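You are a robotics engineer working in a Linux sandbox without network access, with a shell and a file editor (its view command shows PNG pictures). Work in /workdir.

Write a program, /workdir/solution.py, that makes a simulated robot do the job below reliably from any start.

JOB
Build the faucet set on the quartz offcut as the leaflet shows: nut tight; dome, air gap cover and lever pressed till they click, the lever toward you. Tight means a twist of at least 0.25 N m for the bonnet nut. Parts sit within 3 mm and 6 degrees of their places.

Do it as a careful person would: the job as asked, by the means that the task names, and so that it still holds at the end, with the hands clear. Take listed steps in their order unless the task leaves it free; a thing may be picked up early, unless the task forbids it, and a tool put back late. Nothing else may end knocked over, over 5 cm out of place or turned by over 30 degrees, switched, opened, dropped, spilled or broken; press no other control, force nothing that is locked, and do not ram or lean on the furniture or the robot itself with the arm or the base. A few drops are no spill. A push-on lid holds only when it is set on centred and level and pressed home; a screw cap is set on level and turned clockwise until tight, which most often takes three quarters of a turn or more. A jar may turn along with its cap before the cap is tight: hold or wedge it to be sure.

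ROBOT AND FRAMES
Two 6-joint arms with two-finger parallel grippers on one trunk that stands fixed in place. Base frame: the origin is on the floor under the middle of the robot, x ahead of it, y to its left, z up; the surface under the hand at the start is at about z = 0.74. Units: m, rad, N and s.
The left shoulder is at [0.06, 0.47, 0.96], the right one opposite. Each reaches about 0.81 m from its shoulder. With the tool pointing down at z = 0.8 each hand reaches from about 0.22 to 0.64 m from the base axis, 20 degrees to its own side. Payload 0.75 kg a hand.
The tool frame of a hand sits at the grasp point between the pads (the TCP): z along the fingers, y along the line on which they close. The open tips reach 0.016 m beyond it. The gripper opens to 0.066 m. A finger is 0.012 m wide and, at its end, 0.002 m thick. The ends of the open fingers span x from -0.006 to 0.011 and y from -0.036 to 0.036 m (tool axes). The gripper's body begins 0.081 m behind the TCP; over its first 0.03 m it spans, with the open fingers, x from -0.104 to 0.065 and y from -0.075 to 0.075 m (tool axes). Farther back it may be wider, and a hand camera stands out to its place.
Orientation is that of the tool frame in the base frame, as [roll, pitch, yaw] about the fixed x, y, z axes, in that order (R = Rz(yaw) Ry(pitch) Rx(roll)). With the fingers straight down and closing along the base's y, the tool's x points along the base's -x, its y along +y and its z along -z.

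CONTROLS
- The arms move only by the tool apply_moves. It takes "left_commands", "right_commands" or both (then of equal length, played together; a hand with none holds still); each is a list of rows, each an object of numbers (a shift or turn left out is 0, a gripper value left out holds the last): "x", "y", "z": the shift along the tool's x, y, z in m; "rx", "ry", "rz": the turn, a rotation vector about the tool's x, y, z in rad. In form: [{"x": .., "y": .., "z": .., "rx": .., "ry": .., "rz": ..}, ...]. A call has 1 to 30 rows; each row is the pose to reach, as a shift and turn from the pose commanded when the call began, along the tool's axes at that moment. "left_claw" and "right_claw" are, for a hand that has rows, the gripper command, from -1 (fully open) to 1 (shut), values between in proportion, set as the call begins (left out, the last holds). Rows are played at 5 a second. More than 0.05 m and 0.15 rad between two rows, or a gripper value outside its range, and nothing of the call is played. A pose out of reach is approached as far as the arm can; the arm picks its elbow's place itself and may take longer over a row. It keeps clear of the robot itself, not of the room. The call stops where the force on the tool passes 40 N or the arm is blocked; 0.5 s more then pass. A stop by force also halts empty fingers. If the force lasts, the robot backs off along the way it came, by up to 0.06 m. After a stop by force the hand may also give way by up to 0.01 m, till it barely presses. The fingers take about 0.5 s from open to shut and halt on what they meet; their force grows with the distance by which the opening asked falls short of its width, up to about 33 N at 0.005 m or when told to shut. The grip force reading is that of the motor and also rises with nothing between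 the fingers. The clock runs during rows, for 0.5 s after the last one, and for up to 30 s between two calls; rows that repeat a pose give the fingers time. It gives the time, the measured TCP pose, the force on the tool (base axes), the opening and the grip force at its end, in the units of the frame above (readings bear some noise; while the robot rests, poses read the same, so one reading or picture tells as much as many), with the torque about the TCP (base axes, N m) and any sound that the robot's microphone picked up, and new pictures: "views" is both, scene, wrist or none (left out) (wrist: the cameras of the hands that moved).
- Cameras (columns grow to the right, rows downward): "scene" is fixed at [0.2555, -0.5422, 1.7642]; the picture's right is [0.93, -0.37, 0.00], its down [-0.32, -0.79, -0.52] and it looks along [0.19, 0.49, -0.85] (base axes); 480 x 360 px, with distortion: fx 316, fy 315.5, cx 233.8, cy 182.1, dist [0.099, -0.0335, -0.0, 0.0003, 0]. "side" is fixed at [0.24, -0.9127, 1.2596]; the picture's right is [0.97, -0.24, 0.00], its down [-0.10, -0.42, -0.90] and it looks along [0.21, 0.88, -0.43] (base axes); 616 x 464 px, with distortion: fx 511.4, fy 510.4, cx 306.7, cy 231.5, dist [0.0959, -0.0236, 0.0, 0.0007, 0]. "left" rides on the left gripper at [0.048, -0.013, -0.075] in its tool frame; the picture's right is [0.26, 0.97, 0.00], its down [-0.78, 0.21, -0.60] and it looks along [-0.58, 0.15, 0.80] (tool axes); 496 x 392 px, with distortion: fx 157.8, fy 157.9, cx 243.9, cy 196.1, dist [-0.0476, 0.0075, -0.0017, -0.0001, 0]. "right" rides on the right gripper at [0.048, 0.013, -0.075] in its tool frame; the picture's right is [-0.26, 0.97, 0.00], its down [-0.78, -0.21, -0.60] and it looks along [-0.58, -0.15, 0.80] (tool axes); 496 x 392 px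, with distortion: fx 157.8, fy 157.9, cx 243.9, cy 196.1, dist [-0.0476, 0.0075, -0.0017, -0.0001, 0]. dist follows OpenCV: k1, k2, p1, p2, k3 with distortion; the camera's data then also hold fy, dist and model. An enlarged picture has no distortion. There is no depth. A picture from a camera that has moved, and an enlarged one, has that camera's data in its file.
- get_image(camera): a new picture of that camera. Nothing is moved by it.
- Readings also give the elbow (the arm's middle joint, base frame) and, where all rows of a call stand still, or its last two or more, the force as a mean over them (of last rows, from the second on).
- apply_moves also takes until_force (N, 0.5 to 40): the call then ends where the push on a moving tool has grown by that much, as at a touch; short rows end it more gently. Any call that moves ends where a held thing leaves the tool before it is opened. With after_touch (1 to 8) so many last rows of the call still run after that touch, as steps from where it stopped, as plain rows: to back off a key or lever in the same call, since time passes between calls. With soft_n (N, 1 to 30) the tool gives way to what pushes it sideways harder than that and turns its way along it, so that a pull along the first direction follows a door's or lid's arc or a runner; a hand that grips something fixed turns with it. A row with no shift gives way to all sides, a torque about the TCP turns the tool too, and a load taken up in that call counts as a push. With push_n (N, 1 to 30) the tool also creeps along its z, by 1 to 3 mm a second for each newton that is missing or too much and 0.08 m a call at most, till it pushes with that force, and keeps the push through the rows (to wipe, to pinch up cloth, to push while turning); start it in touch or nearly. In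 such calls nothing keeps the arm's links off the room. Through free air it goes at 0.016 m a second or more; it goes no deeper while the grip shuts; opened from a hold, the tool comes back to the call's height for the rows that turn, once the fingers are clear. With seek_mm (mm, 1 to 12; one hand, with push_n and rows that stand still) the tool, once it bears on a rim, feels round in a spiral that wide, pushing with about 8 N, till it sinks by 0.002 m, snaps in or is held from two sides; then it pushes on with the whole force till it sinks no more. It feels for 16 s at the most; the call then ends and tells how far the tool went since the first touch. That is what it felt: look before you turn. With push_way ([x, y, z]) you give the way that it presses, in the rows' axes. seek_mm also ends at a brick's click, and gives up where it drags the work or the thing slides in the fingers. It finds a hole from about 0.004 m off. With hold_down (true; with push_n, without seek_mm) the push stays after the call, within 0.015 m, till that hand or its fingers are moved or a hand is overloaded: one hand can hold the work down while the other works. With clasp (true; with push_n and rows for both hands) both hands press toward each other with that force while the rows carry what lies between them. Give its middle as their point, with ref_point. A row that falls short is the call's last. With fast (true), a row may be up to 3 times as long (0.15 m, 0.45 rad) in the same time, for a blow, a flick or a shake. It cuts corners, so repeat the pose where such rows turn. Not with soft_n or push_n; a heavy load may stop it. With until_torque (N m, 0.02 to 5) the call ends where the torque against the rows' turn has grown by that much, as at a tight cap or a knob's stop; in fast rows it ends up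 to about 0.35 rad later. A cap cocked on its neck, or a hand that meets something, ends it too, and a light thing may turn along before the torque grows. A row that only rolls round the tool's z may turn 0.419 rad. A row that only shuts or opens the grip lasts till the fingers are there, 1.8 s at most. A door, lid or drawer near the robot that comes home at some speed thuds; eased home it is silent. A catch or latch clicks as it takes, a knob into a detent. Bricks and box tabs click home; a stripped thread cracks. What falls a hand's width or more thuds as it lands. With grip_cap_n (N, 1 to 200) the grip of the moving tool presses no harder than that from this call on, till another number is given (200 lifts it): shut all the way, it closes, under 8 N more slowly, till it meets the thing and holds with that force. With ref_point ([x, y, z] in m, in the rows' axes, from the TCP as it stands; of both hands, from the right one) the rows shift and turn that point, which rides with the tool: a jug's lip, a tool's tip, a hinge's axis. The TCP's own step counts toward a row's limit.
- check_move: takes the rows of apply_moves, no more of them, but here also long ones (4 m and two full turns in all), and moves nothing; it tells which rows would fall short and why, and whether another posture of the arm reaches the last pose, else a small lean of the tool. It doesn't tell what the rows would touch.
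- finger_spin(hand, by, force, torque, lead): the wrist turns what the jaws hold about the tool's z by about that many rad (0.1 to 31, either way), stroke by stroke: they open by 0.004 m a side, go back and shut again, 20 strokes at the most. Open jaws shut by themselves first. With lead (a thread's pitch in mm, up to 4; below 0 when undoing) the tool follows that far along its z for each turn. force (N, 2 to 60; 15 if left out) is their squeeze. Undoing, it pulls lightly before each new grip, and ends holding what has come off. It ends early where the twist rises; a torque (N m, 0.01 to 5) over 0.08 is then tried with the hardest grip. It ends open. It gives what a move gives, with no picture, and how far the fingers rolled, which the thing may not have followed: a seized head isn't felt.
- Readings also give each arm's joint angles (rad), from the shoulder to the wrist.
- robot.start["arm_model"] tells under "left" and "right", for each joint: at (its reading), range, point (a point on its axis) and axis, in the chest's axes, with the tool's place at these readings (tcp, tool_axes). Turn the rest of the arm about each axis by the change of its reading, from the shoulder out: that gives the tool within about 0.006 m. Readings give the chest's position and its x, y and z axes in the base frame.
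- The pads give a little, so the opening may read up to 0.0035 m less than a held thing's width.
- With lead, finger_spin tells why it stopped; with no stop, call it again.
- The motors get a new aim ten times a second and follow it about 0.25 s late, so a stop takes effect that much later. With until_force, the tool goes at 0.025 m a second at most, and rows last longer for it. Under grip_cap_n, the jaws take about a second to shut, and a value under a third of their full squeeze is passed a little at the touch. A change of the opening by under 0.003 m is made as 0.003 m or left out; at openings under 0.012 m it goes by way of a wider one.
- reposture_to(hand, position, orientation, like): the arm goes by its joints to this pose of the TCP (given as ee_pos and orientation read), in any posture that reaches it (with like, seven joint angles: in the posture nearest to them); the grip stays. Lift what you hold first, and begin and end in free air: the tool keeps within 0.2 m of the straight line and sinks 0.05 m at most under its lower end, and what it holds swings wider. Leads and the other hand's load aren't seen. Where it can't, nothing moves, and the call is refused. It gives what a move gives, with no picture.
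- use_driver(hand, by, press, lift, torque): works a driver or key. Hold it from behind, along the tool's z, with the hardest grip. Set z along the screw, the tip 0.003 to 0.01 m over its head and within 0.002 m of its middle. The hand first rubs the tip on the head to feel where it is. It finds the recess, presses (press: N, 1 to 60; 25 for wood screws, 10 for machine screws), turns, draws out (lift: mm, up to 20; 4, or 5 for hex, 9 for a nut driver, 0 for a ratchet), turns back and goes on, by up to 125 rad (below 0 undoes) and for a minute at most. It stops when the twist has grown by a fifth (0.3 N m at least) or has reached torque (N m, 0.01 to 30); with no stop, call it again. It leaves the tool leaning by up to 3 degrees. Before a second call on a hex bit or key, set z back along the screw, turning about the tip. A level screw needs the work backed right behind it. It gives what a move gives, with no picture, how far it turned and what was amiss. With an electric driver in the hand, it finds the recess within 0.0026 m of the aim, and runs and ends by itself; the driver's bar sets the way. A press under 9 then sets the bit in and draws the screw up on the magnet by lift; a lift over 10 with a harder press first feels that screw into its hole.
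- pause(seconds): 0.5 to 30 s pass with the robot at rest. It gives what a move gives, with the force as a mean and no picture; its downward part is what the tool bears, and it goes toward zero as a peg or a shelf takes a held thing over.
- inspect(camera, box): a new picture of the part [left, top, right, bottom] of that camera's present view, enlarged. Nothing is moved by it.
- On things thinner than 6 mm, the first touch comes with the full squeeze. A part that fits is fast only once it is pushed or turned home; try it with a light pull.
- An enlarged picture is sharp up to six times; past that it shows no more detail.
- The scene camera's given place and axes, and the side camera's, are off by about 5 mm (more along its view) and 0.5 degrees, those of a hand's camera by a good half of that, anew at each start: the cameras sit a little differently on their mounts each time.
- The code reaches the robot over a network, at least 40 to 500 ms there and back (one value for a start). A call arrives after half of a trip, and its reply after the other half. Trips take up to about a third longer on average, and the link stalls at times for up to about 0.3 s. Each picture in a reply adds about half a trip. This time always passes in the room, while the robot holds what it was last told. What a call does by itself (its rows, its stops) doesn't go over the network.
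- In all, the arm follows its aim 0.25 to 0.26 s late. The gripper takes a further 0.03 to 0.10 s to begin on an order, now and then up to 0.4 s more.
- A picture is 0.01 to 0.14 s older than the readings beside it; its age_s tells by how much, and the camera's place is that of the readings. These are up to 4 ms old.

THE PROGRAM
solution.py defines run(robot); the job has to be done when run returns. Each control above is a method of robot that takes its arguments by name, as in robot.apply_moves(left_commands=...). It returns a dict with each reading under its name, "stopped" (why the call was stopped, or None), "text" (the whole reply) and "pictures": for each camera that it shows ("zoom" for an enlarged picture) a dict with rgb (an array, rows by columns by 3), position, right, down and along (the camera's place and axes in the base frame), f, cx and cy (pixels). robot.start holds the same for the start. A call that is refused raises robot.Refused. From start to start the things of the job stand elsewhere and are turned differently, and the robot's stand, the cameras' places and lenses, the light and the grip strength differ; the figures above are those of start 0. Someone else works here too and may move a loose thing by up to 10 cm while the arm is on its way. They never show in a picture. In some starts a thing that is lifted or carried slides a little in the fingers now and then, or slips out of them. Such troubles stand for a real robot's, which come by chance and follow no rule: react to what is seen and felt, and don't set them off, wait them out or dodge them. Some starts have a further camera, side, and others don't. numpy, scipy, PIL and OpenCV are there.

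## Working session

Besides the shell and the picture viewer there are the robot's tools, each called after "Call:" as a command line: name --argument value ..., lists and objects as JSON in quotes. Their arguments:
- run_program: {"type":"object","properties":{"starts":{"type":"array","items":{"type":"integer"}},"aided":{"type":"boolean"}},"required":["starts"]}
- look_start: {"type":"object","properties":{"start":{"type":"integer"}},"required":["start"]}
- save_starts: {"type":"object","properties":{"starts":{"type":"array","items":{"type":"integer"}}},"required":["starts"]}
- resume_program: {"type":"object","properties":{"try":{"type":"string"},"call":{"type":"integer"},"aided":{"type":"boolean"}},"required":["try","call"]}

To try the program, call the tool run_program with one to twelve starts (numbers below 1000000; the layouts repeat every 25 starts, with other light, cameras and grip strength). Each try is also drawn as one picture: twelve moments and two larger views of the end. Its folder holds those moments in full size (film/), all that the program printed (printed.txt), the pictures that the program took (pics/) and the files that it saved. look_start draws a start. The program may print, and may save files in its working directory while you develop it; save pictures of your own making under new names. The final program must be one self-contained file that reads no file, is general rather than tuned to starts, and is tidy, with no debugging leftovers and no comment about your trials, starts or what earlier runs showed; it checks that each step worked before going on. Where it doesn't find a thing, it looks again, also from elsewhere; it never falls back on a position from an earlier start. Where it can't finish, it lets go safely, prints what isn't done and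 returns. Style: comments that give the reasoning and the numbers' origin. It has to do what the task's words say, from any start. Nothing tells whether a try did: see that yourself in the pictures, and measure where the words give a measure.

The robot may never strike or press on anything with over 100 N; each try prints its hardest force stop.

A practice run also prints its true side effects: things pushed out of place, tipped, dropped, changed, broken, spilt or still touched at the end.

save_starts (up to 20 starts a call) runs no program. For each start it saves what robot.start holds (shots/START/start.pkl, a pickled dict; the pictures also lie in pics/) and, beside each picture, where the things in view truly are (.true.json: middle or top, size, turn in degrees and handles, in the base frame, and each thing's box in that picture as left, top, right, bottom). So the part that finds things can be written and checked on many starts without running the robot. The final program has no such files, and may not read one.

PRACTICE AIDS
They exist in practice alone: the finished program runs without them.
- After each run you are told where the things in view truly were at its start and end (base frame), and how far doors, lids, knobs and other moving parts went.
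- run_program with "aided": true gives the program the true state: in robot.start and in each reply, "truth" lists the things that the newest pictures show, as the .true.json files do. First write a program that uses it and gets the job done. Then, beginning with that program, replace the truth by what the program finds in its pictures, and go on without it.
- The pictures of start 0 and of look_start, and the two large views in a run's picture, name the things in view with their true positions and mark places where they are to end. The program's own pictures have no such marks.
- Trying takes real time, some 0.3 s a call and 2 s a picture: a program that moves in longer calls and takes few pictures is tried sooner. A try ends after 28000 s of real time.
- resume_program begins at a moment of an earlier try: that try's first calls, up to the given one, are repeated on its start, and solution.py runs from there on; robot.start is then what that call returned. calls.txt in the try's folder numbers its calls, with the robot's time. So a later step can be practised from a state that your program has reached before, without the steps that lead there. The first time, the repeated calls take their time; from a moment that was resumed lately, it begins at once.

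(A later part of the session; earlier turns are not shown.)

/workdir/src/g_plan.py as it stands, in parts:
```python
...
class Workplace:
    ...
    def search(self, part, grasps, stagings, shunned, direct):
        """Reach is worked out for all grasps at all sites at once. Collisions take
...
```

```bash
cd /workdir; python - <<'EOF'
import re,glob,collections
D=collections.defaultdict(list)
for f in sorted(glob.glob('runs/019_*/notes.txt')+glob.glob('runs/02*/notes.txt')):
    L=open(f).read().splitlines(); part=None
    for i,l in enumerate(L):
        m=re.search(r'sight (.*) ev',l)
        if m: part=m[1]
        m=re.search(r'gripped width=([\d.]+) wanted=([\d.]+) force=([\d.]+)',l)
        if m and float(m[3])>25:
            nxt=' '.join(L[i+1:i+6]); lost=re.search(r'TROUBLE what=(stopped in row \d+|[^\[]*)',nxt)
            if 'twist' in L[i+1]: continue
            D[part].append(f"{float(m[1])-float(m[2]):.1f}"+(f"<{f[5:17]} {lost[1][-14:]}>" if lost else ''))
for k,v in D.items(): print(k,' '.join(v)); print()
EOF
```

```text
base ring -2.9 -2.9 -1.0 -1.3 -2.9 -3.0 -3.1 -2.6 -2.6 -1.2 -1.0 -1.0<020_start186 opped in row 6> -1.2<020_start186 opped in row 5> -1.7 -2.1 -3.0 -2.9 -1.0 -2.9 -3.0 -1.0 -3.0 -2.9 -3.1 -2.8 -2.9 -1.1 -1.0 -3.0 -2.9 -1.0

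lower bearing ring -1.6 -1.6 -3.5 -3.3 -1.5 -1.6 -1.6 -1.6 -3.5 -3.2 -1.6 -1.8 -3.2 -3.4 -3.4 -1.9 -2.0 -3.1 -1.6 -3.4 -1.5 -1.5 -3.2 -1.4 -1.8 -3.0 -1.6 -1.5 -1.6 -3.2 -1.6 -1.5 -3.2 -3.2

spout -1.5 -0.8 -2.7 -0.9 0.3 -1.5 0.3 -1.1 -0.8 0.2 -0.8 -0.9 0.4 -0.8 -1.5 -0.8 -0.8 0.4 -1.0 -0.8 -1.6 -1.0 -3.4<021_start205 pped in row 10> -1.2 0.3 -1.3 0.2<021_start214 pped in row 10> 0.2 -0.7 -1.2 -1.9<021_start217 pped in row 10> -1.4<021_start217 opped in row 4> -1.4 -0.9 0.3 -0.7 0.1 -2.8 -0.8 -4.1<021_start223 opped in row 7> -0.8

upper bearing ring -1.6 -1.9 -2.7 -3.3 -1.8 -3.2 -1.6 -3.2 -1.5 -1.6 -2.2 -3.4 -3.2 -1.6 -3.1 -1.6 -1.5 -3.2 -1.4 -1.5 -1.6 -1.6 -1.5 -1.6 -1.6 -3.2

cartridge -1.3 -1.1 -1.2 -1.4 -1.2 -1.1 -1.4 -1.3 -1.3 -0.9 -1.2<020_start182 in the fingers> -1.2 -1.0 -1.5 -1.3 -1.1 -1.1 -0.8 -1.4 -1.3 -1.3 -1.3 -1.4 -1.2 -1.4 -1.5 -1.4 -1.1<021_start214 opped in row 4> -1.5 -1.5 -1.1 -1.3 -1.5 -1.2 -1.3<021_start221 pped in row 12> -1.3<021_start221 opped in row 7> 0.3 -1.2 -1.1 -1.1

nut -0.7 -0.3 -0.5 -0.5 -0.3 -1.5<020_start181 opped in row 4> -1.3 -1.0 -1.5 -0.5 -1.3 -1.9 -1.0 -0.3 -0.3 -0.7 -0.9 -1.7 -1.7 -1.0 -0.5<021_start215 opped in row 4> -1.3 -0.6 -1.6 -1.5 -1.5 -1.1

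dome -2.6 -2.7 -1.7 -2.4 -1.6 -2.3 -1.7 -1.9 -2.6 -2.4 -2.0 -1.6 -3.0 -1.5 -1.7 -3.1 -1.6 -1.6 -3.1 -2.2 -3.3 -1.6

lever -3.1 -2.3 -2.0 -2.1 -1.9 -1.2 -2.0 -1.4 -2.1 -2.0 1.9<020_start182 pped in row 11> -2.0 -1.4 -2.0 -3.3 -1.2 -0.7 -1.4 -2.7 -2.1 2.0 -1.4 -1.3 -3.0 -2.0 -1.2 -3.4 -3.4<021_start218 opped in row 5> -1.6 -1.3 -1.9 -3.1

air gap cover -1.8 -1.8 -2.1 -1.2 -1.5 -1.5 -2.1 -2.4 -1.3 -1.3 -2.4 -1.8 -1.1 -1.4 -1.3 -2.0 -1.9 -2.1 -2.5 -0.9 -2.3 -1.5 -2.1 -1.3 -1.8 -1.2 -2.4 -2.3 -2.7 -1.4 -2.3 -1.8 -1.6 -2.6 -1.6 -1.4 -1.4 -1.3

soap pump -1.1 -1.2 -1.2 -0.9 -1.2 -1.2 -1.5 -1.2 -1.4 -1.0 -1.2 -1.4 -1.4 -1.3 -1.2 -1.2 -4.3 -1.1 -1.5 -1.4 -0.7 -1.2 -1.0 -0.9 -1.3 -1.1 -1.1 -1.0 -1.2 -1.5 -1.2
```

```bash
cd /workdir && ls && wc -l src/* && cat src/i_hands.py
```

```text
acc.py
base.py
both.sh
cal.pkl
cl.py
dev.py
dev_old.py
ev.py
fv.py
lst.py
mk.py
mon.sh
mont.py
old
pics
runs
sh.py
shots
show.py
solution.py
src
st_poses.pkl
start0
t.py
t10.py
t11.py
t12.py
t13.py
t14.py
t15.py
t16.py
t17.py
t18.py
t19.py
t2.py
t20.py
t21.py
t22.py
t22o.py
t23.py
t24.py
t3.py
t4.py
t5.py
t6.py
t7.py
t8.py
t9.py
tm.py
tr.py
v
x
    98 src/a_geometry.py
   188 src/b_shapes.py
    96 src/c_models.py
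   281 src/d_vision.py
   302 src/e_arm.py
   151 src/f_parts.py
   222 src/f_search.py
   282 src/g_plan.py
   228 src/h_eyes.py
   343 src/i_hands.py
    14 src/j_run.py
  2205 total


# ----------------------------------------------------------------------------
# Handling the parts
# ----------------------------------------------------------------------------

# The nut sinks 1.5 mm a turn and is home after four turns.
PITCH, NUT_HOME = 1.5 * MM, 68.3 * MM


class Hands(Eyes):
    def rise(self, arm, height, **options):
        arm.follow(arm.line(moved(arm.tool(), height * upward(arm.tool()))), speed=0.06, rest=1, **options)

    def approach(self, arm, part, grasp):
        """Comes down on a part with open fingers, looking at it twice on the way."""
        def over(height):
            tool = part.T @ grasp.pose
            return moved(tool, height * upward(tool))

        top = max(apply(part.T, part.shape.hull)[:, 2].max(), 0, part.clear * part.on_post(part.T))
        self.travel(arm, arm.joints(over(top + 0.03 - over(0)[2, 3])), WIDEST)
        self.sight(arm, part, 4 * MM)
        arm.follow(arm.line(over(0.022)), speed=0.08, opening=grasp.opening, rest=1)
        if self.sight(arm, part, 2.5 * MM) > 9 * MM:
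            raise Trouble(f"the {part.name} has been moved")
        arm.follow(arm.line(over(0.012)), speed=0.05, rest=1)
        arm.follow(arm.line(over(MM)), speed=0.03, rest=1)
        arm.settle(over(0), 1.2 * MM)
        note("at grasp", off=difference(arm.tool(), over(0)) * 1000)
        if norm(difference(arm.tool(), over(0))[:3]) > 5 * MM:
            raise Trouble(f"the hand doesn't get to the {part.name}")

    def shut(self, arm, part, grasp, force=200):
        arm.set_grip(0, 4 if force == 200 else 6, grip_cap_n=force)
        note("gripped", width=arm.width * 1000, wanted=grasp.width * 1000, force=arm.reply[arm.side + "_gripper_force"])
        if force == 200:
            self.check_grip(arm, part, grasp)

    def pick(self, arm, part, grasp):
        self.approach(arm, part, grasp)
        self.shut(arm, part, grasp)
        self.held, self.hold, self.grasp, self.holder = part, inverse(arm.tool()) @ part.T, grasp, arm
        arm.follow(arm.line(raised(arm.tool(), part.lift)), speed=0.05, rest=1)

    def release(self, rise):
        arm, part = self.holder, self.held
        part.T, self.held = arm.tool() @ self.hold, None
        arm.set_grip(self.grasp.opening, 2)
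        if self.grasp.back and part.on_post(part.T):
            arm.follow(arm.line(arm.tool() @ pose(-self.grasp.back * Z)), speed=0.04, rest=1)
        self.rise(arm, rise)

    def put(self, site):
        """Sets the held part down for a new grip."""
        arm, part = self.holder, self.held
        self.travel(arm, arm.joints(raised(site @ inverse(self.hold), 0.03)))
        self.sight_held()
        goal = site @ inverse(self.hold)
        goal = raised(goal, max(-1 * MM, 0.5 * MM - self.headroom(arm, goal, self.grasp.opening)))
        arm.follow(arm.line(raised(goal, 6 * MM)), speed=0.05, rest=1)
        for _ in range(3):
            arm.follow([arm.joints(goal)], speed=0.02, rest=1)
            note("put", off=difference(arm.tool(), goal) * 1000)
            if difference(arm.tool(), goal)[2] < 1.8 * MM:
                break
        self.release(0.04)
        part.T = moved(site, (part.T - site)[:3, 3] * [1, 1, 0])

    def insert(self, site):
        """Lowers the held part over its post, presses it and lets go."""
        arm, part, planned, clicks = self.holder, self.held, self.hold, self.holder.clicks

        def at(z, shift=(0, 0, 0), turn=0):
            return moved(raised(site, z - site[2, 3]), shift, turn * Z) @ inverse(self.hold)

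        def height():
            return (arm.tool() @ self.hold)[2, 3]

        def look():
            self.sight_entry()
            if angle_between(self.hold[:3, 2], planned[:3, 2]) > 12 * DEG or norm((self.hold - planned)[:3, 3]) > 8 * MM:
                raise Trouble(f"the {part.name} has shifted in the fingers")

        self.travel(arm, arm.joints(at(part.clear + 12 * MM)))
        look()
        if part.clear > part.entry:
            arm.settle(at(part.clear + 6 * MM), 2 * MM, 3)
            arm.follow(arm.line(at(part.entry + 8 * MM)), speed=0.04, rest=1)
            look()
        arm.settle(at(part.entry + 5 * MM), 1 * MM, 4)
        note("settled", off=difference(arm.tool(), at(part.entry + 5 * MM)) * 1000)

        # The arm is soft (about 3 mm a newton), so a part that catches is pushed only lightly.
        drop = overreach(inverse(self.hold))
        bottom, entered, stalls = site[2, 3] + drop, part.entry - 8 * MM, 0
        rest = np.linspace(entered, bottom + (MM if drop else -2 * MM), 2 + int((entered - bottom) / 0.012))
        for z in np.r_[part.entry, part.entry - 4 * MM, rest]:
            arm.follow([arm.joints(at(z))], speed=0.03, rest=1)
            note("down", z=z * 1000, off=difference(arm.tool(), at(z)) * 1000, F=np.array(arm.reply[arm.side + "_ft_force"]))
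            if z == entered:
                # A part that has caught on one side swings in the fingers instead of stopping them.
                hold = self.hold
                look()
                self.hold = hold
            while height() > max(z + 3.5 * MM, bottom + 5 * MM):
                stalls += 1
                if stalls > 5:
                    raise Trouble(f"the {part.name} jams")
                look()
                here = height()
                arm.settle(at(here + 3 * MM), 1 * MM, 3)
                # Feels for the way in along a circle, a keyed part turning to and fro as well.
                vigour = min(stalls, 3)
                radius, turn = 0.8 * MM * vigour, 3 * DEG * vigour * (part.facing == "keyed")
                circle = [at(here - MM, radius * spin(Z, phase)[0], turn * np.sin(phase)) for phase in np.arange(9) * np.pi / 4]
                arm.follow(arm.joints(np.array([at(here - MM)] + circle)), speed=0.02, force=-2 * vigour * Z)
                arm.follow([arm.joints(at(min(z, height())))], speed=0.03, rest=1)
                note("wiggled", stalls=stalls, before=here * 1000, after=height() * 1000)
        if not drop:
            self.bear_down(arm, np.linspace(0, part.press, 2 + part.press // 7)[1:], clicks)
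        part.fast = bool(part.presses) and arm.clicks > clicks
        self.release(max(0.03, part.clear + 0.02 - arm.tool()[2, 3]))

    @staticmethod
    def bear_down(arm, forces, clicks):
        """Presses ever harder till there is a click, and eases off again."""
        for force in forces:
            if arm.clicks == clicks and not arm.reply["stopped"]:
                arm.bear(-force * Z)
                note("press", N=force, z=arm.tool()[2, 3] * 1000, F=np.array(arm.reply[arm.side + "_ft_force"]), w=arm.width * 1000)
        arm.bear()

    def press(self, part):
        """Presses on a part's top with the fingertips, harder than a pinch can."""
        arm, grasp, _ = self.sweep(part, part.presses, 0)
        clicks = arm.clicks
        self.approach(arm, part, grasp)
        arm.follow([arm.joints(raised(part.T @ grasp.pose, -6 * MM))], speed=0.02, rest=1)
        self.bear_down(arm, (8, 16, 24, 30, 36, 50), clicks)
        part.fast = arm.clicks > clicks
        self.rise(arm, 0.03)

    @staticmethod
    def arc(arm, part, grasp, start, end):
        """Readings along the way of a grasp as the part turns about its axis."""
        turns = np.linspace(start, end, 2 + int(abs(end - start) / (8 * DEG)))[1:]
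        return arm.joints(part.T @ pose(R=spin(Z, turns)) @ grasp.pose)

    def tighten(self, nut):
        """Screws the nut down by strokes round its axis.

        The slab is loose, and a hand that went on turning a tight nut would
        drag it along. So the strokes are made with a light grip, which slips
        at about 0.2 N m, till the nut sinks no more.
        """
        arm, grasp, turn = self.sweep(nut, nut.handles, -150 * DEG)
        note("sweep", arm=arm.side, turn=turn / DEG, tilt=np.arccos(-grasp.pose[2, 2]) / DEG)
        yaw, before = bearing(nut.T[:3, 0]), np.inf
        self.approach(arm, nut, grasp)
        for _ in range(int(7 * 2 * np.pi / -turn)):
            # Seen from one posture, the height repeats to 0.05 mm.
            self.measure(nut, [arm.look(nut.T[:3, 3], 0.065)])
            nut.T = pose(nut.T[2, 3] * Z, spin(Z, yaw))
            sunk, before = before - nut.T[2, 3], nut.T[2, 3]
            if sunk < 0.5 * PITCH * -turn / (2 * np.pi):
                nut.fast = self.withstands(arm, nut, grasp, turn)
                if nut.fast:
                    break
            arm.settle(nut.T @ grasp.pose, 1.5 * MM, 3)
            self.shut(arm, nut, grasp, 8)
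            for start, end in pairwise(np.linspace(0, turn, 4)):
                arm.follow(self.arc(arm, nut, grasp, start, end), speed=0.13, force=-2 * Z, rest=1)
                # Fingers that slip begin to drag the nut sideways; on a free one they stray 2.5 mm at most.
                if norm((arm.tool() - nut.T @ pose(R=spin(Z, end)) @ grasp.pose)[:2, 3]) > 4 * MM:
                    break
            note("stroke", z=before * 1000, end=end / DEG, M=arm.reply[arm.side + "_moment"][2], off=difference(arm.tool(), nut.T @ pose(R=spin(Z, end)) @ grasp.pose) * 1000)
            arm.follow([arm.q], opening=WIDEST, rest=1)
            arm.follow(self.arc(arm, nut, grasp, end, 0), rest=1)
        self.rise(arm, 0.06)

    def withstands(self, arm, nut, grasp, turn):
        """Twists the nut with the hardest grip, following it as it yields. Returns
        whether the twist read 0.5 N m three times: the 0.25 N m asked for, and the
        0.25 N m of joint friction that turning a free nut reads."""
        # Shoulder and elbow have the most friction: this is done where they needn't move.
        turns = np.linspace(0, turn, 16)
        q = arm.joints(nut.T @ pose(R=spin(Z, turns)) @ grasp.pose)
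        k = np.abs(np.diff(q, axis=0)[:, 1:3]).sum(1).argmin()
        way = np.clip((q[k + 1] - q[k]) / (turns[0] - turns[1]) / 0.2, -1, 1)
        arm.follow(self.arc(arm, nut, grasp, 0, turns[k]), rest=1)
        arm.settle(nut.T @ pose(R=spin(Z, turns[k])) @ grasp.pose, 1.5 * MM, 3)
        self.shut(arm, nut, grasp)
        # The nut has twelve flats, and even this grip slips on a corner: within 30 degrees it meets a flat.
        start, firm = arm.tool(), 0
        for _ in range(25):
            arm.bear(twist=-0.9 * Z, way=way)
            firm += arm.reply[arm.side + "_moment"][2] > 0.5
            note("twist", yaw=bearing(arm.tool()[:3, 1]) / DEG, M=np.array(arm.reply[arm.side + "_moment"]) * 100, nut=truth(self, "nut"), slab=truth(self, "quartz"))
            if firm == 3 or difference(start, arm.tool())[5] > 30 * DEG:
                break
        arm.bear()
        arm.set_grip(WIDEST, 2)
        arm.follow(self.arc(arm, nut, grasp, turns[k], 0), rest=1)
        return firm == 3

    def swivel(self, part):
        """Turns a mounted part till its front faces the robot."""
        # Half the tolerance, for its turn and for its middle's place; a little more after each try.
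        allowed = min(3 * DEG, 1.5 * MM / abs(part.shape.middle[0]))
        for ease in np.linspace(0, 1.5 * DEG, 6):
            if abs(bearing(part.T[:3, 0])) < allowed + ease:
                return
            arm, grasp, turn = self.sweep(part, part.handles, -part.misturn(bearing(part.T[:3, 0])))
            note("swivel", arm=arm.side, turn=turn / DEG)
            self.approach(arm, part, grasp)
            self.shut(arm, part, grasp, 12)
            arm.follow(self.arc(arm, part, grasp, 0, turn), speed=0.08, rest=1)
            part.T = part.T @ pose(R=spin(Z, turn))
            arm.settle(part.T @ grasp.pose, 1.5 * MM, 3)
            arm.set_grip(grasp.opening, 2)
            self.rise(arm, 0.03)
            self.measure(part)
        raise Trouble(f"the {part.name} doesn't stay turned toward the robot")

    def fasten(self, part):
        """Finishes a part that is on its post. Returns False if it has to be taken off and set on anew."""
        def within(height):
            return part.T[2, 3] < part.seat[2, 3] + height and part.T[2, 2] > np.cos(5 * DEG)

        self.measure(part)
        if part.shape is NUT and within(2.5 * MM):
            self.tighten(part)
            self.measure(part)
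            if not part.fast or part.T[2, 3] > NUT_HOME + 2 * MM:
                raise Trouble("the nut isn't tight")
        for _ in range(2):
            if part.presses and not part.fast and within(8 * MM):
                self.press(part)
                self.measure(part)
        if not (part.fast if part.presses else within(2.5 * MM)):
            return False
        if part.facing == "swivels":
            self.swivel(part)
        part.T = pose(NUT_HOME * Z if part.shape is NUT else part.seat[:3, 3], spin(Z, bearing(part.T[:3, 0])))
        part.mounted = True
        return True

    def recover(self):
        """Takes all force off, and lifts the hands clear of what they were at."""
        for arm in self.arms:
            if not arm.parked:
                arm.follow([arm.q], rest=1, may_stop=True)
                part, rise = self.held if arm is self.holder else None, 0.04
                if part:
                    part.T = arm.tool() @ self.hold
                    if arm.width > self.grasp.width / 2:
                        self.grasp = self.grasp._replace(width=arm.width)
                        rise = part.lift if part.on_post(part.T) else 0.01
                    else:
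                        self.held, part.T = None, part.T if part.on_post(part.T) else dropped(part.shape, part.T)
                elif arm.grip == 0 and arm.width > 2 * MM:
                    arm.set_grip(min(arm.width + 0.014, WIDEST), may_stop=True)
                self.rise(arm, rise, may_stop=True)
                with suppress(self.robot.Refused):
                    arm.synchronise()

    def lay_aside(self):
        """Sets the held part down just as it hangs in the fingers."""
        arm, part = self.holder, self.held
        part.T = arm.tool() @ self.hold
        spots = np.unique([apply(T, part.shape.middle).round(3) for T in self.stagings(part)], axis=0)
        sites = np.array([dropped(part.shape, moved(orbit(part.T, part.middle, yaw * Z), spot - part.middle))
                          for spot in spots for yaw in YAWS])
        tools, cloud = sites @ inverse(self.hold), self.cloud(part)
        tools = raised(tools, np.maximum(-self.headroom(arm, tools), 0))
        tree, cost = cKDTree(cloud), awkwardness(arm.joints(tools)) + 20 * tools[:, 2, 3]
        for k in np.argsort(cost)[:np.isfinite(cost).sum()]:
            if min(self.room(arm, tools[k], cloud), tree.query(apply(sites[k], part.shape.cloud))[0].min()) > 10 * MM:
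                return self.put(sites[k])
        raise Trouble(f"there is no place to put the {part.name} down")

    def mount(self, part):
        """Brings a part to its seat and fastens it, starting over after any trouble."""
        shunned, tries, losses, reason = [], 0, 0, f"the {part.name} doesn't go home"
        for _ in range(14):
            try:
                if not self.held:
                    if part.T is None or not part.on_post(part.T):
                        self.locate(part)
                    elif self.fasten(part):
                        return
                    leg = self.plan(part, shunned, part.sure)
                    if leg is None:
                        raise Trouble(f"no grip brings the {part.name} to its seat")
                    shunned.append((leg.arm, part.T @ leg.grasp.pose))
                    self.pick(leg.arm, part, leg.grasp)
                    tries = 0
                self.sight_held()
                # A grip that has failed twice, or on a cartridge whose key wasn't seen, is given up.
                leg = self.plan(part, direct=part.sure and tries < 2)
                tries += 1
                if leg is None or tries > 4:
                    self.lay_aside()
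                elif leg.final:
                    self.insert(leg.site)
                else:
                    self.put(leg.site)
            except (Trouble, self.robot.Refused) as trouble:
                note("TROUBLE", what=trouble)
                reason, losses = str(trouble), losses + (part.T is None)
                self.recover()
                if losses > 3:
                    break
        raise Trouble(reason)

    def prepare(self):
        """Calibrates both arms and finds the parts."""
        left, right = self.arms
        for arm in self.arms:
            arm.assume(pose([0.55, 0, 0.74 - TABLE_TOP * MM]))
            arm.synchronise()
            arm.find_tips()
        self.find_slab(right)
        self.calibrate(right)
        left.assume(right.root @ inverse(right.base))
        self.calibrate(left)
        self.survey()

    def review(self):
        """Later steps may have brushed against what swivels."""
        for part in self.parts:
            if part.facing == "swivels":
                self.mount(part)

    def withdraw(self):
        """Puts down what is held and draws both arms back."""
        for step in [self.lay_aside] * bool(self.held) + [partial(self.travel, arm, PARKED) for arm in self.arms if not arm.parked]:
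            try:
                step()
            except (Trouble, self.robot.Refused) as trouble:
                print("While withdrawing:", trouble)
                self.recover()
```

```bash
cd /workdir && cat src/e_arm.py src/j_run.py
```

```text
# ----------------------------------------------------------------------------
# An arm's kinematics, in a frame at its shoulder. The joints are waist,
# shoulder, elbow, forearm roll, wrist pitch and tool roll, with the right
# arm's signs for both arms.
# ----------------------------------------------------------------------------

# From robot.start["arm_model"]: the upper arm runs 0.3 m with a 0.06 m crank.
UPPER, CRANK, FOREARM, HAND = np.hypot(0.3, 0.06), np.arctan2(0.06, 0.3), 0.3, 0.1997
# Joint stiffness (N m a rad), from the lag and the force read in pressing on the table.
STIFFNESS = np.array([43.0, 265, 227, 78, 37, 10.4])
PARKED = np.array([0, -0.45, 1.95, 0, 1.5, 0])      # straight ahead, drawn in, fingers down


def links(q):
    """For joint angles (..., 6): the joints' points and axes, and the tool's pose."""
    waist = spin(Z, q[..., 0])
    fore = waist @ spin(Y, q[..., 1] + q[..., 2])
    rolled = fore @ spin(Z, q[..., 3])
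    hand = rolled @ spin(Y, q[..., 4]) @ spin(Z, q[..., 5])
    elbow = UPPER * (waist @ spin(Y, q[..., 1] + CRANK))[..., 2]
    wrist = elbow + FOREARM * fore[..., 2]
    points = [0 * elbow, 0 * elbow, elbow, wrist, wrist, wrist]
    axes = [waist[..., 2], waist[..., 1], waist[..., 1], fore[..., 2], rolled[..., 1], hand[..., 2]]
    return np.stack(points, -2), np.stack(axes, -2), pose(wrist + HAND * hand[..., 2], hand)


def angles(T):
    """Joint angles for tool poses (..., 4, 4), elbow up and wrist bent down."""
    wrist = T[..., :3, 3] - HAND * T[..., :3, 2]
    bend = np.arccos(np.clip((norm(wrist) ** 2 - UPPER ** 2 - FOREARM ** 2) / (2 * UPPER * FOREARM), -1, 1))
    lean = np.arctan2(norm(wrist[..., :2]), wrist[..., 2]) - np.arctan2(
        FOREARM * np.sin(bend), UPPER + FOREARM * np.cos(bend))
    M = (spin(Z, bearing(wrist)) @ spin(Y, lean + bend)).swapaxes(-1, -2) @ T[..., :3, :3]
    return np.stack([bearing(wrist), lean - CRANK, bend + CRANK, bearing(M[..., 2]),
                     np.arccos(np.clip(M[..., 2, 2], -1, 1)), np.arctan2(M[..., 2, 1], -M[..., 2, 0])], -1)


def pointing(azimuth, tilt, roll=0.0):
    """The tool's axes with the fingers leaning from straight down toward an azimuth."""
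    return spin(Z, azimuth) @ spin(Y, np.pi - np.asarray(tilt)) @ spin(Z, roll)


def leverage(q):
    """Each joint's torque (N m) from the arm's weight, taken as 0.8 kg at the
    elbow, at the wrist and in the middle of the hand."""
    points, axes, T = links(q)
    wrist = points[..., 3, :]
    torque = np.zeros(q.shape)
    for place, joints in (points[..., 2, :], 2), (wrist, 3), ((wrist + T[..., :3, 3]) / 2, 5):
        torque[..., :joints] += np.sum(axes * np.cross(place[..., None, :] - points, -7.85 * Z), -1)[..., :joints]
    return torque


def awkwardness(q):
    """A cost for postures: nothing in the easy range, endless out of bounds.

    The bounds keep 0.06 rad or more inside the joints' ranges, and away from the
    stretched elbow and the straight wrist, where the arm moves erratically.
    """
    low, easy_low = np.array([[-1.6, -1.2, 0.68, -2.6, 0.22, -2.95], [-1.4, -0.9, 1.05, -1.2, 0.55, -2.5]])
    high, easy_high = np.array([[1.6, 1.16, 2.75, 2.6, 2.09, 2.95], [1.4, 0.95, 2.4, 1.2, 1.85, 2.5]])
    excess = np.maximum(np.maximum((easy_low - q) / (easy_low - low), (q - easy_high) / (high - easy_high)), 0)
    return np.where(excess.max(-1) > 1, np.inf, (excess ** 2).sum(-1))


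# ----------------------------------------------------------------------------
# An arm. All poses outside this class are in the slab's frame.
# ----------------------------------------------------------------------------

class Arm:
    """One arm, moved by its joint angles.

    Two kinds of error are taken out here. The readings are off the truth by
    what `terms` holds, which is found from pictures of the slab and of the
    fingertips. And each joint lags behind its aim, by an amount that depends
    on the way it last moved.
    """

    # The terms: the shoulder's place and turn; offsets of the five joints after
    # the waist; sag of four joints (rad a N m); the camera's shift and turn on
    # its mount. Their spreads follow the task's figures for these errors.
    SPREAD = np.r_[0.1, 0.1, 0.01, 0.004, 0.004, 0.2, 0.008, 0.008, 0.045, 0.045, 0.045,
                   0.0005, 0.0012, 0.003, 0.005, [0.003] * 3, [0.005] * 3]

    def __init__(self, robot, side):
        self.robot, self.side = robot, side
        start = robot.start
        self.root = pose(np.add(start["chest position"], start["arm_model"][side]["point"][1]))
        self.lens, self.clicks = start["pictures"][side], 0
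        self.take(start)
        self.mount = inverse(self.root @ self.read) @ Picture(self.lens).T
        self.palm = palm(np.sign(self.mount[1, 3]))
        self.aim, self.spring, self.grip = self.read, np.zeros(6), WIDEST
        self.sightings, self.tips = [], None
        self.assume(IDENTITY)

    def take(self, reply):
        self.reply = reply
        self.read = inverse(self.root) @ pose(
            reply[self.side + "_ee_pos"], Rotation.from_euler("xyz", reply[self.side + "_orientation"]).as_matrix())
        self.q, self.width = angles(self.read), reply[self.side + "_width"]
        self.clicks += "snap" in str(reply.get("heard"))

    @property
    def parked(self):
        return np.abs(self.q - PARKED).max() < 0.1

    # Calibration

    def assume(self, slab):
        """Starts the calibration from a rough pose of the slab in the base frame."""
        self.expected = np.r_[difference(inverse(slab) @ self.root, IDENTITY), np.zeros(15)]
        self.terms, self.sightings = self.expected, []
        self.covariance = np.diag(self.SPREAD ** 2)

    def reframe(self, slab):
        """Takes a new pose of the slab for the frame."""
        change = np.r_[difference(inverse(slab) @ self.base, IDENTITY) - self.terms[:6], np.zeros(15)]
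        self.terms, self.expected = self.terms + change, self.expected + change

    @property
    def base(self):
        return pose(self.terms[:3], rot(self.terms[3:6]))

    @staticmethod
    def slack(q, terms):
        """True joint angles less those read."""
        return np.r_[0, terms[6:11]] + np.r_[0, terms[11:15], 0] * leverage(q)

    def tool(self, q=None, terms=None):
        """Where the tool truly is at these readings."""
        q, terms = self.q if q is None else q, self.terms if terms is None else terms
        return pose(terms[:3], rot(terms[3:6])) @ links(q + self.slack(q, terms))[2]

    def seat(self, terms):
        """The camera in the tool's frame."""
        return moved(self.mount, terms[15:18], terms[18:])

    def camera(self, q=None):
        return self.tool(q) @ self.seat(self.terms)

    def joints(self, T):
        """The readings at which the tool truly is at T."""
        true = angles(inverse(self.base) @ T)
        return true - self.slack(true - self.slack(true, self.terms), self.terms)

    def learn(self, picture, T, information, tips=False):
        """Adds a fitted pose of the slab (or of the fingertips) and solves for the terms anew."""
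        # What the terms leave unexplained: about 0.4 mm and 0.1 degrees at the camera.
        lever = np.eye(6)
        lever[:3, 3:] = np.cross(np.eye(3), T[:3, 3] - picture.eye).T
        covariance = np.linalg.inv(information) + lever @ np.linalg.inv(doubt(0.4 * MM, 0.002)) @ lever.T
        sighting = picture.q, inverse(picture.T) @ T, np.linalg.cholesky(np.linalg.inv(covariance)).T
        if tips:
            self.tips = sighting
        else:
            self.sightings.append(sighting)

        def misfits(terms):
            rows = [self.tips[2] @ difference(self.seat(terms) @ self.tips[1], IDENTITY)]
            if self.sightings:
                q, seen, scale = map(np.array, zip(*self.sightings))
                slab = self.tool(q, terms) @ self.seat(terms) @ seen
                rows.extend((scale @ np.hstack([slab[:, :3, 3], rotvec(slab)])[..., None])[..., 0])
            return np.array(rows)

        prior = np.diag(self.SPREAD ** -2.0)
        for robust in False, False, True, True:
            misfit = misfits(self.terms)
            J = np.array([(misfits(self.terms + 1e-6 * e) - misfit).ravel() / 1e-6 for e in np.eye(21)]).T
            # A picture that was fitted wrongly loses its say.
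            weight = np.repeat(1 / (1 + robust * (norm(misfit) / 4) ** 4), 6)
            self.covariance = np.linalg.inv(prior + J.T @ (weight[:, None] * J))
            self.terms = self.terms - self.covariance @ (J.T @ (weight * misfit.ravel())
                                                         + prior @ (self.terms - self.expected))

    # Moving

    @staticmethod
    def lag(q, way):
        """Aim less reading for joints that have just moved the given way (rad):
        friction and uncompensated weight, measured over moves in free air."""
        torque = leverage(q)
        half = np.array([0.003, 0.007, 0.010, 0.004, 0.0045, 0.007]) + np.abs(torque) * [0, 0.0005, 0, 0, 0, 0]
        return way * half - torque * [0, 0.0021, 0.002, 0, 0.003, 0]

    def synchronise(self):
        """Makes the commanded pose, from which all rows count, a known one."""
        aim, T = self.read, self.root @ self.read
        self.take(self.robot.reposture_to(hand=self.side, position=T[:3, 3].tolist(),
                                          orientation=Rotation.from_matrix(T[:3, :3]).as_euler("xyz").tolist()))
        self.aim, self.spring = aim, np.zeros(6)

    def play(self, aims, opening=None, may_stop=False, **options):
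        """Plays commanded tool poses as rows."""
        if opening is not None:
            self.grip = opening
            options[self.side + "_claw"] = float(np.clip(1 - 2 * opening / WIDEST, -1, 1))
        while len(aims):
            # A call takes 30 rows, and a rotation vector flips at half a turn.
            rows = inverse(self.aim) @ aims[:30]
            rows = rows[:max(1, np.cumprod(norm(rotvec(rows)) < 2.8).sum())]
            batch, aims = aims[:len(rows)], aims[len(rows):]
            options[self.side + "_commands"] = [dict(zip(("x", "y", "z", "rx", "ry", "rz"), row)) for row in
                                                np.hstack([rows[:, :3, 3], rotvec(rows)]).tolist()]
            self.take(self.robot.apply_moves(**options))
            # After a stop the robot takes the measured pose for the commanded one.
            self.aim = batch[-1]
            if self.reply["stopped"]:
                self.aim, self.spring = self.read, np.zeros(6)
                if may_stop:
                    return
                raise Trouble(self.reply["stopped"])

    def follow(self, corners, speed=0.2, force=(0, 0, 0), rest=0, **options):
        """Goes through the given readings, along straight lines in joint space.

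        The joints are springs: aiming past a pose by just their deflections
        gives the tool a chosen force there (N) without tipping it.
        """
        q, aim = self.q, angles(self.aim)
        # More than twice the friction is a push on something, which isn't to build up.
        lag, path = np.clip(aim - q - self.spring, self.lag(q, -2), self.lag(q, 2)), []
        for corner in corners:
            step = corner - q
            way = np.sign(step)
            # A joint that already pulls harder than expected keeps its pull over
            # a small step; one that hardly has to move isn't reversed.
            gap = self.lag(corner, way) - lag
            lag = lag + gap * np.clip(np.abs(step) / np.where(gap * way > 0, 0.0015, 0.04), 0, 1)
            self.spring = self.deflection(corner, force)
            goal = corner + lag + self.spring
            probe = links(np.linspace(aim, goal, 9))[2]
            turns = norm(rotvec(inverse(probe[:-1]) @ probe[1:]))
            # Five rows a second; a row may turn 0.15 rad.
            count = 8 * max(norm(np.diff(probe[:, :3, 3], axis=0)).max() * 5 / speed, turns.max() / min(0.13, speed))
            path.extend(np.linspace(aim, goal, 1 + max(1, int(np.ceil(count))))[1:])
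            q, aim = corner, goal
        self.play(links(np.array(path + [aim] * rest))[2], **options)

    def bear(self, force=(0, 0, 0), twist=(0, 0, 0), way=0):
        """Bears on what the tool touches with a force and a twist. Only joints
        that are given a way to move are pulled against their friction, which
        counts toward the 40 N stop."""
        self.spring = self.deflection(self.q, force, twist)
        aim, goal = angles(self.aim), self.q + self.lag(self.q, way) + self.spring
        rows = 2 + int(norm(difference(links(goal)[2], self.aim) * [1, 1, 1, 0.1, 0.1, 0.1]) / 0.012)
        self.play(links(np.vstack([np.linspace(aim, goal, rows)[1:], goal]))[2], may_stop=True)

    def deflection(self, q, force, twist=(0, 0, 0)):
        points, axes, T = links(q)
        return (np.cross(axes, apply(T, PAD) - points) @ (force @ self.base[:3, :3]) + axes @ (twist @ self.base[:3, :3])) / STIFFNESS

    def line(self, T):
        """Readings along the straight way from here to T, a centimetre or 6 degrees apart."""
        here = self.tool()
        way = difference(T, here)
        steps = np.linspace(0, 1, 2 + int(max(norm(way[:3]) / 0.01, norm(way[3:]) / 0.1)))[1:, None]
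        return self.joints(moved(here, steps * way[:3], steps * way[3:]))

    def settle(self, T, within=1 * MM, tries=5):
        """Repeats a move till the tool is at T; upright, twice the error is allowed."""
        for _ in range(tries):
            if norm(difference(T, self.tool()) * [1, 1, 0.5, 0.05, 0.05, 0.05]) < within:
                return True
            self.follow([self.joints(T)], speed=0.04, rest=1)
        return False

    def set_grip(self, opening, rows=3, **options):
        self.play(np.array([self.aim] * rows), opening, **options)

    # Seeing

    def find_tips(self):
        """Ties the camera to the open fingertips."""
        picture = self.look(apply(self.tool(), [3 * MM, 0, 5 * MM]), 0.04)
        picture.T, picture.scene = self.mount, []
        T, information = fit([picture], TIPS, IDENTITY, doubt(3 * MM, 0.005), (16, 10, 6, 3, 1.5))
        note("tips", picture, [(TIPS, T)], support=picture.support(TIPS, T), off=difference(T, IDENTITY) * 1000)
        self.learn(picture, T, information, tips=True)

    def look(self, point, radius):
        """An enlarged picture round a point, posed by the calibration."""
        x = apply(inverse(self.camera()), point)
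        flat = x[:2] / max(x[2], 0.01)
        k1, k2 = self.lens["dist"][:2]
        square = min(flat @ flat, 4)
        size = np.array(self.lens["rgb"].shape[1::-1])
        middle = flat * (1 + k1 * square + k2 * square ** 2) * self.lens["f"] + [self.lens["cx"], self.lens["cy"]]
        # Past six times there is no more detail.
        half = size * np.clip(radius / norm(x) * (1 + square) ** 0.75 * self.lens["f"] / size[1], 1 / 12, 1 / 2)
        middle = np.clip(middle, half, size - half)
        box = np.r_[middle - half, middle + half].round().astype(int).tolist()
        picture = Picture(self.robot.inspect(camera=self.side, box=box)["pictures"]["zoom"])
        # The joints creep on at rest, so the picture's own place is the latest reading.
        self.read = pose((inverse(self.root) @ picture.T @ inverse(self.mount))[:3, 3], self.read[:3, :3])
        picture.q = self.q = angles(self.read)
        picture.T = self.camera()
        picture.scene = [(fingers(round(self.width / MM)), self.tool())]
        return picture


def run(robot):
    hands = Hands(robot)
    try:
        hands.prepare()
        for part in hands.parts:
            hands.mount(part)
        hands.review()
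        print("The faucet set is built.")
    except (Trouble, robot.Refused) as trouble:
        print(f"Stopped: {trouble}.")
        print("Not done:", ", ".join(part.name for part in hands.parts if not part.mounted) or "the last check")
    hands.withdraw()
```

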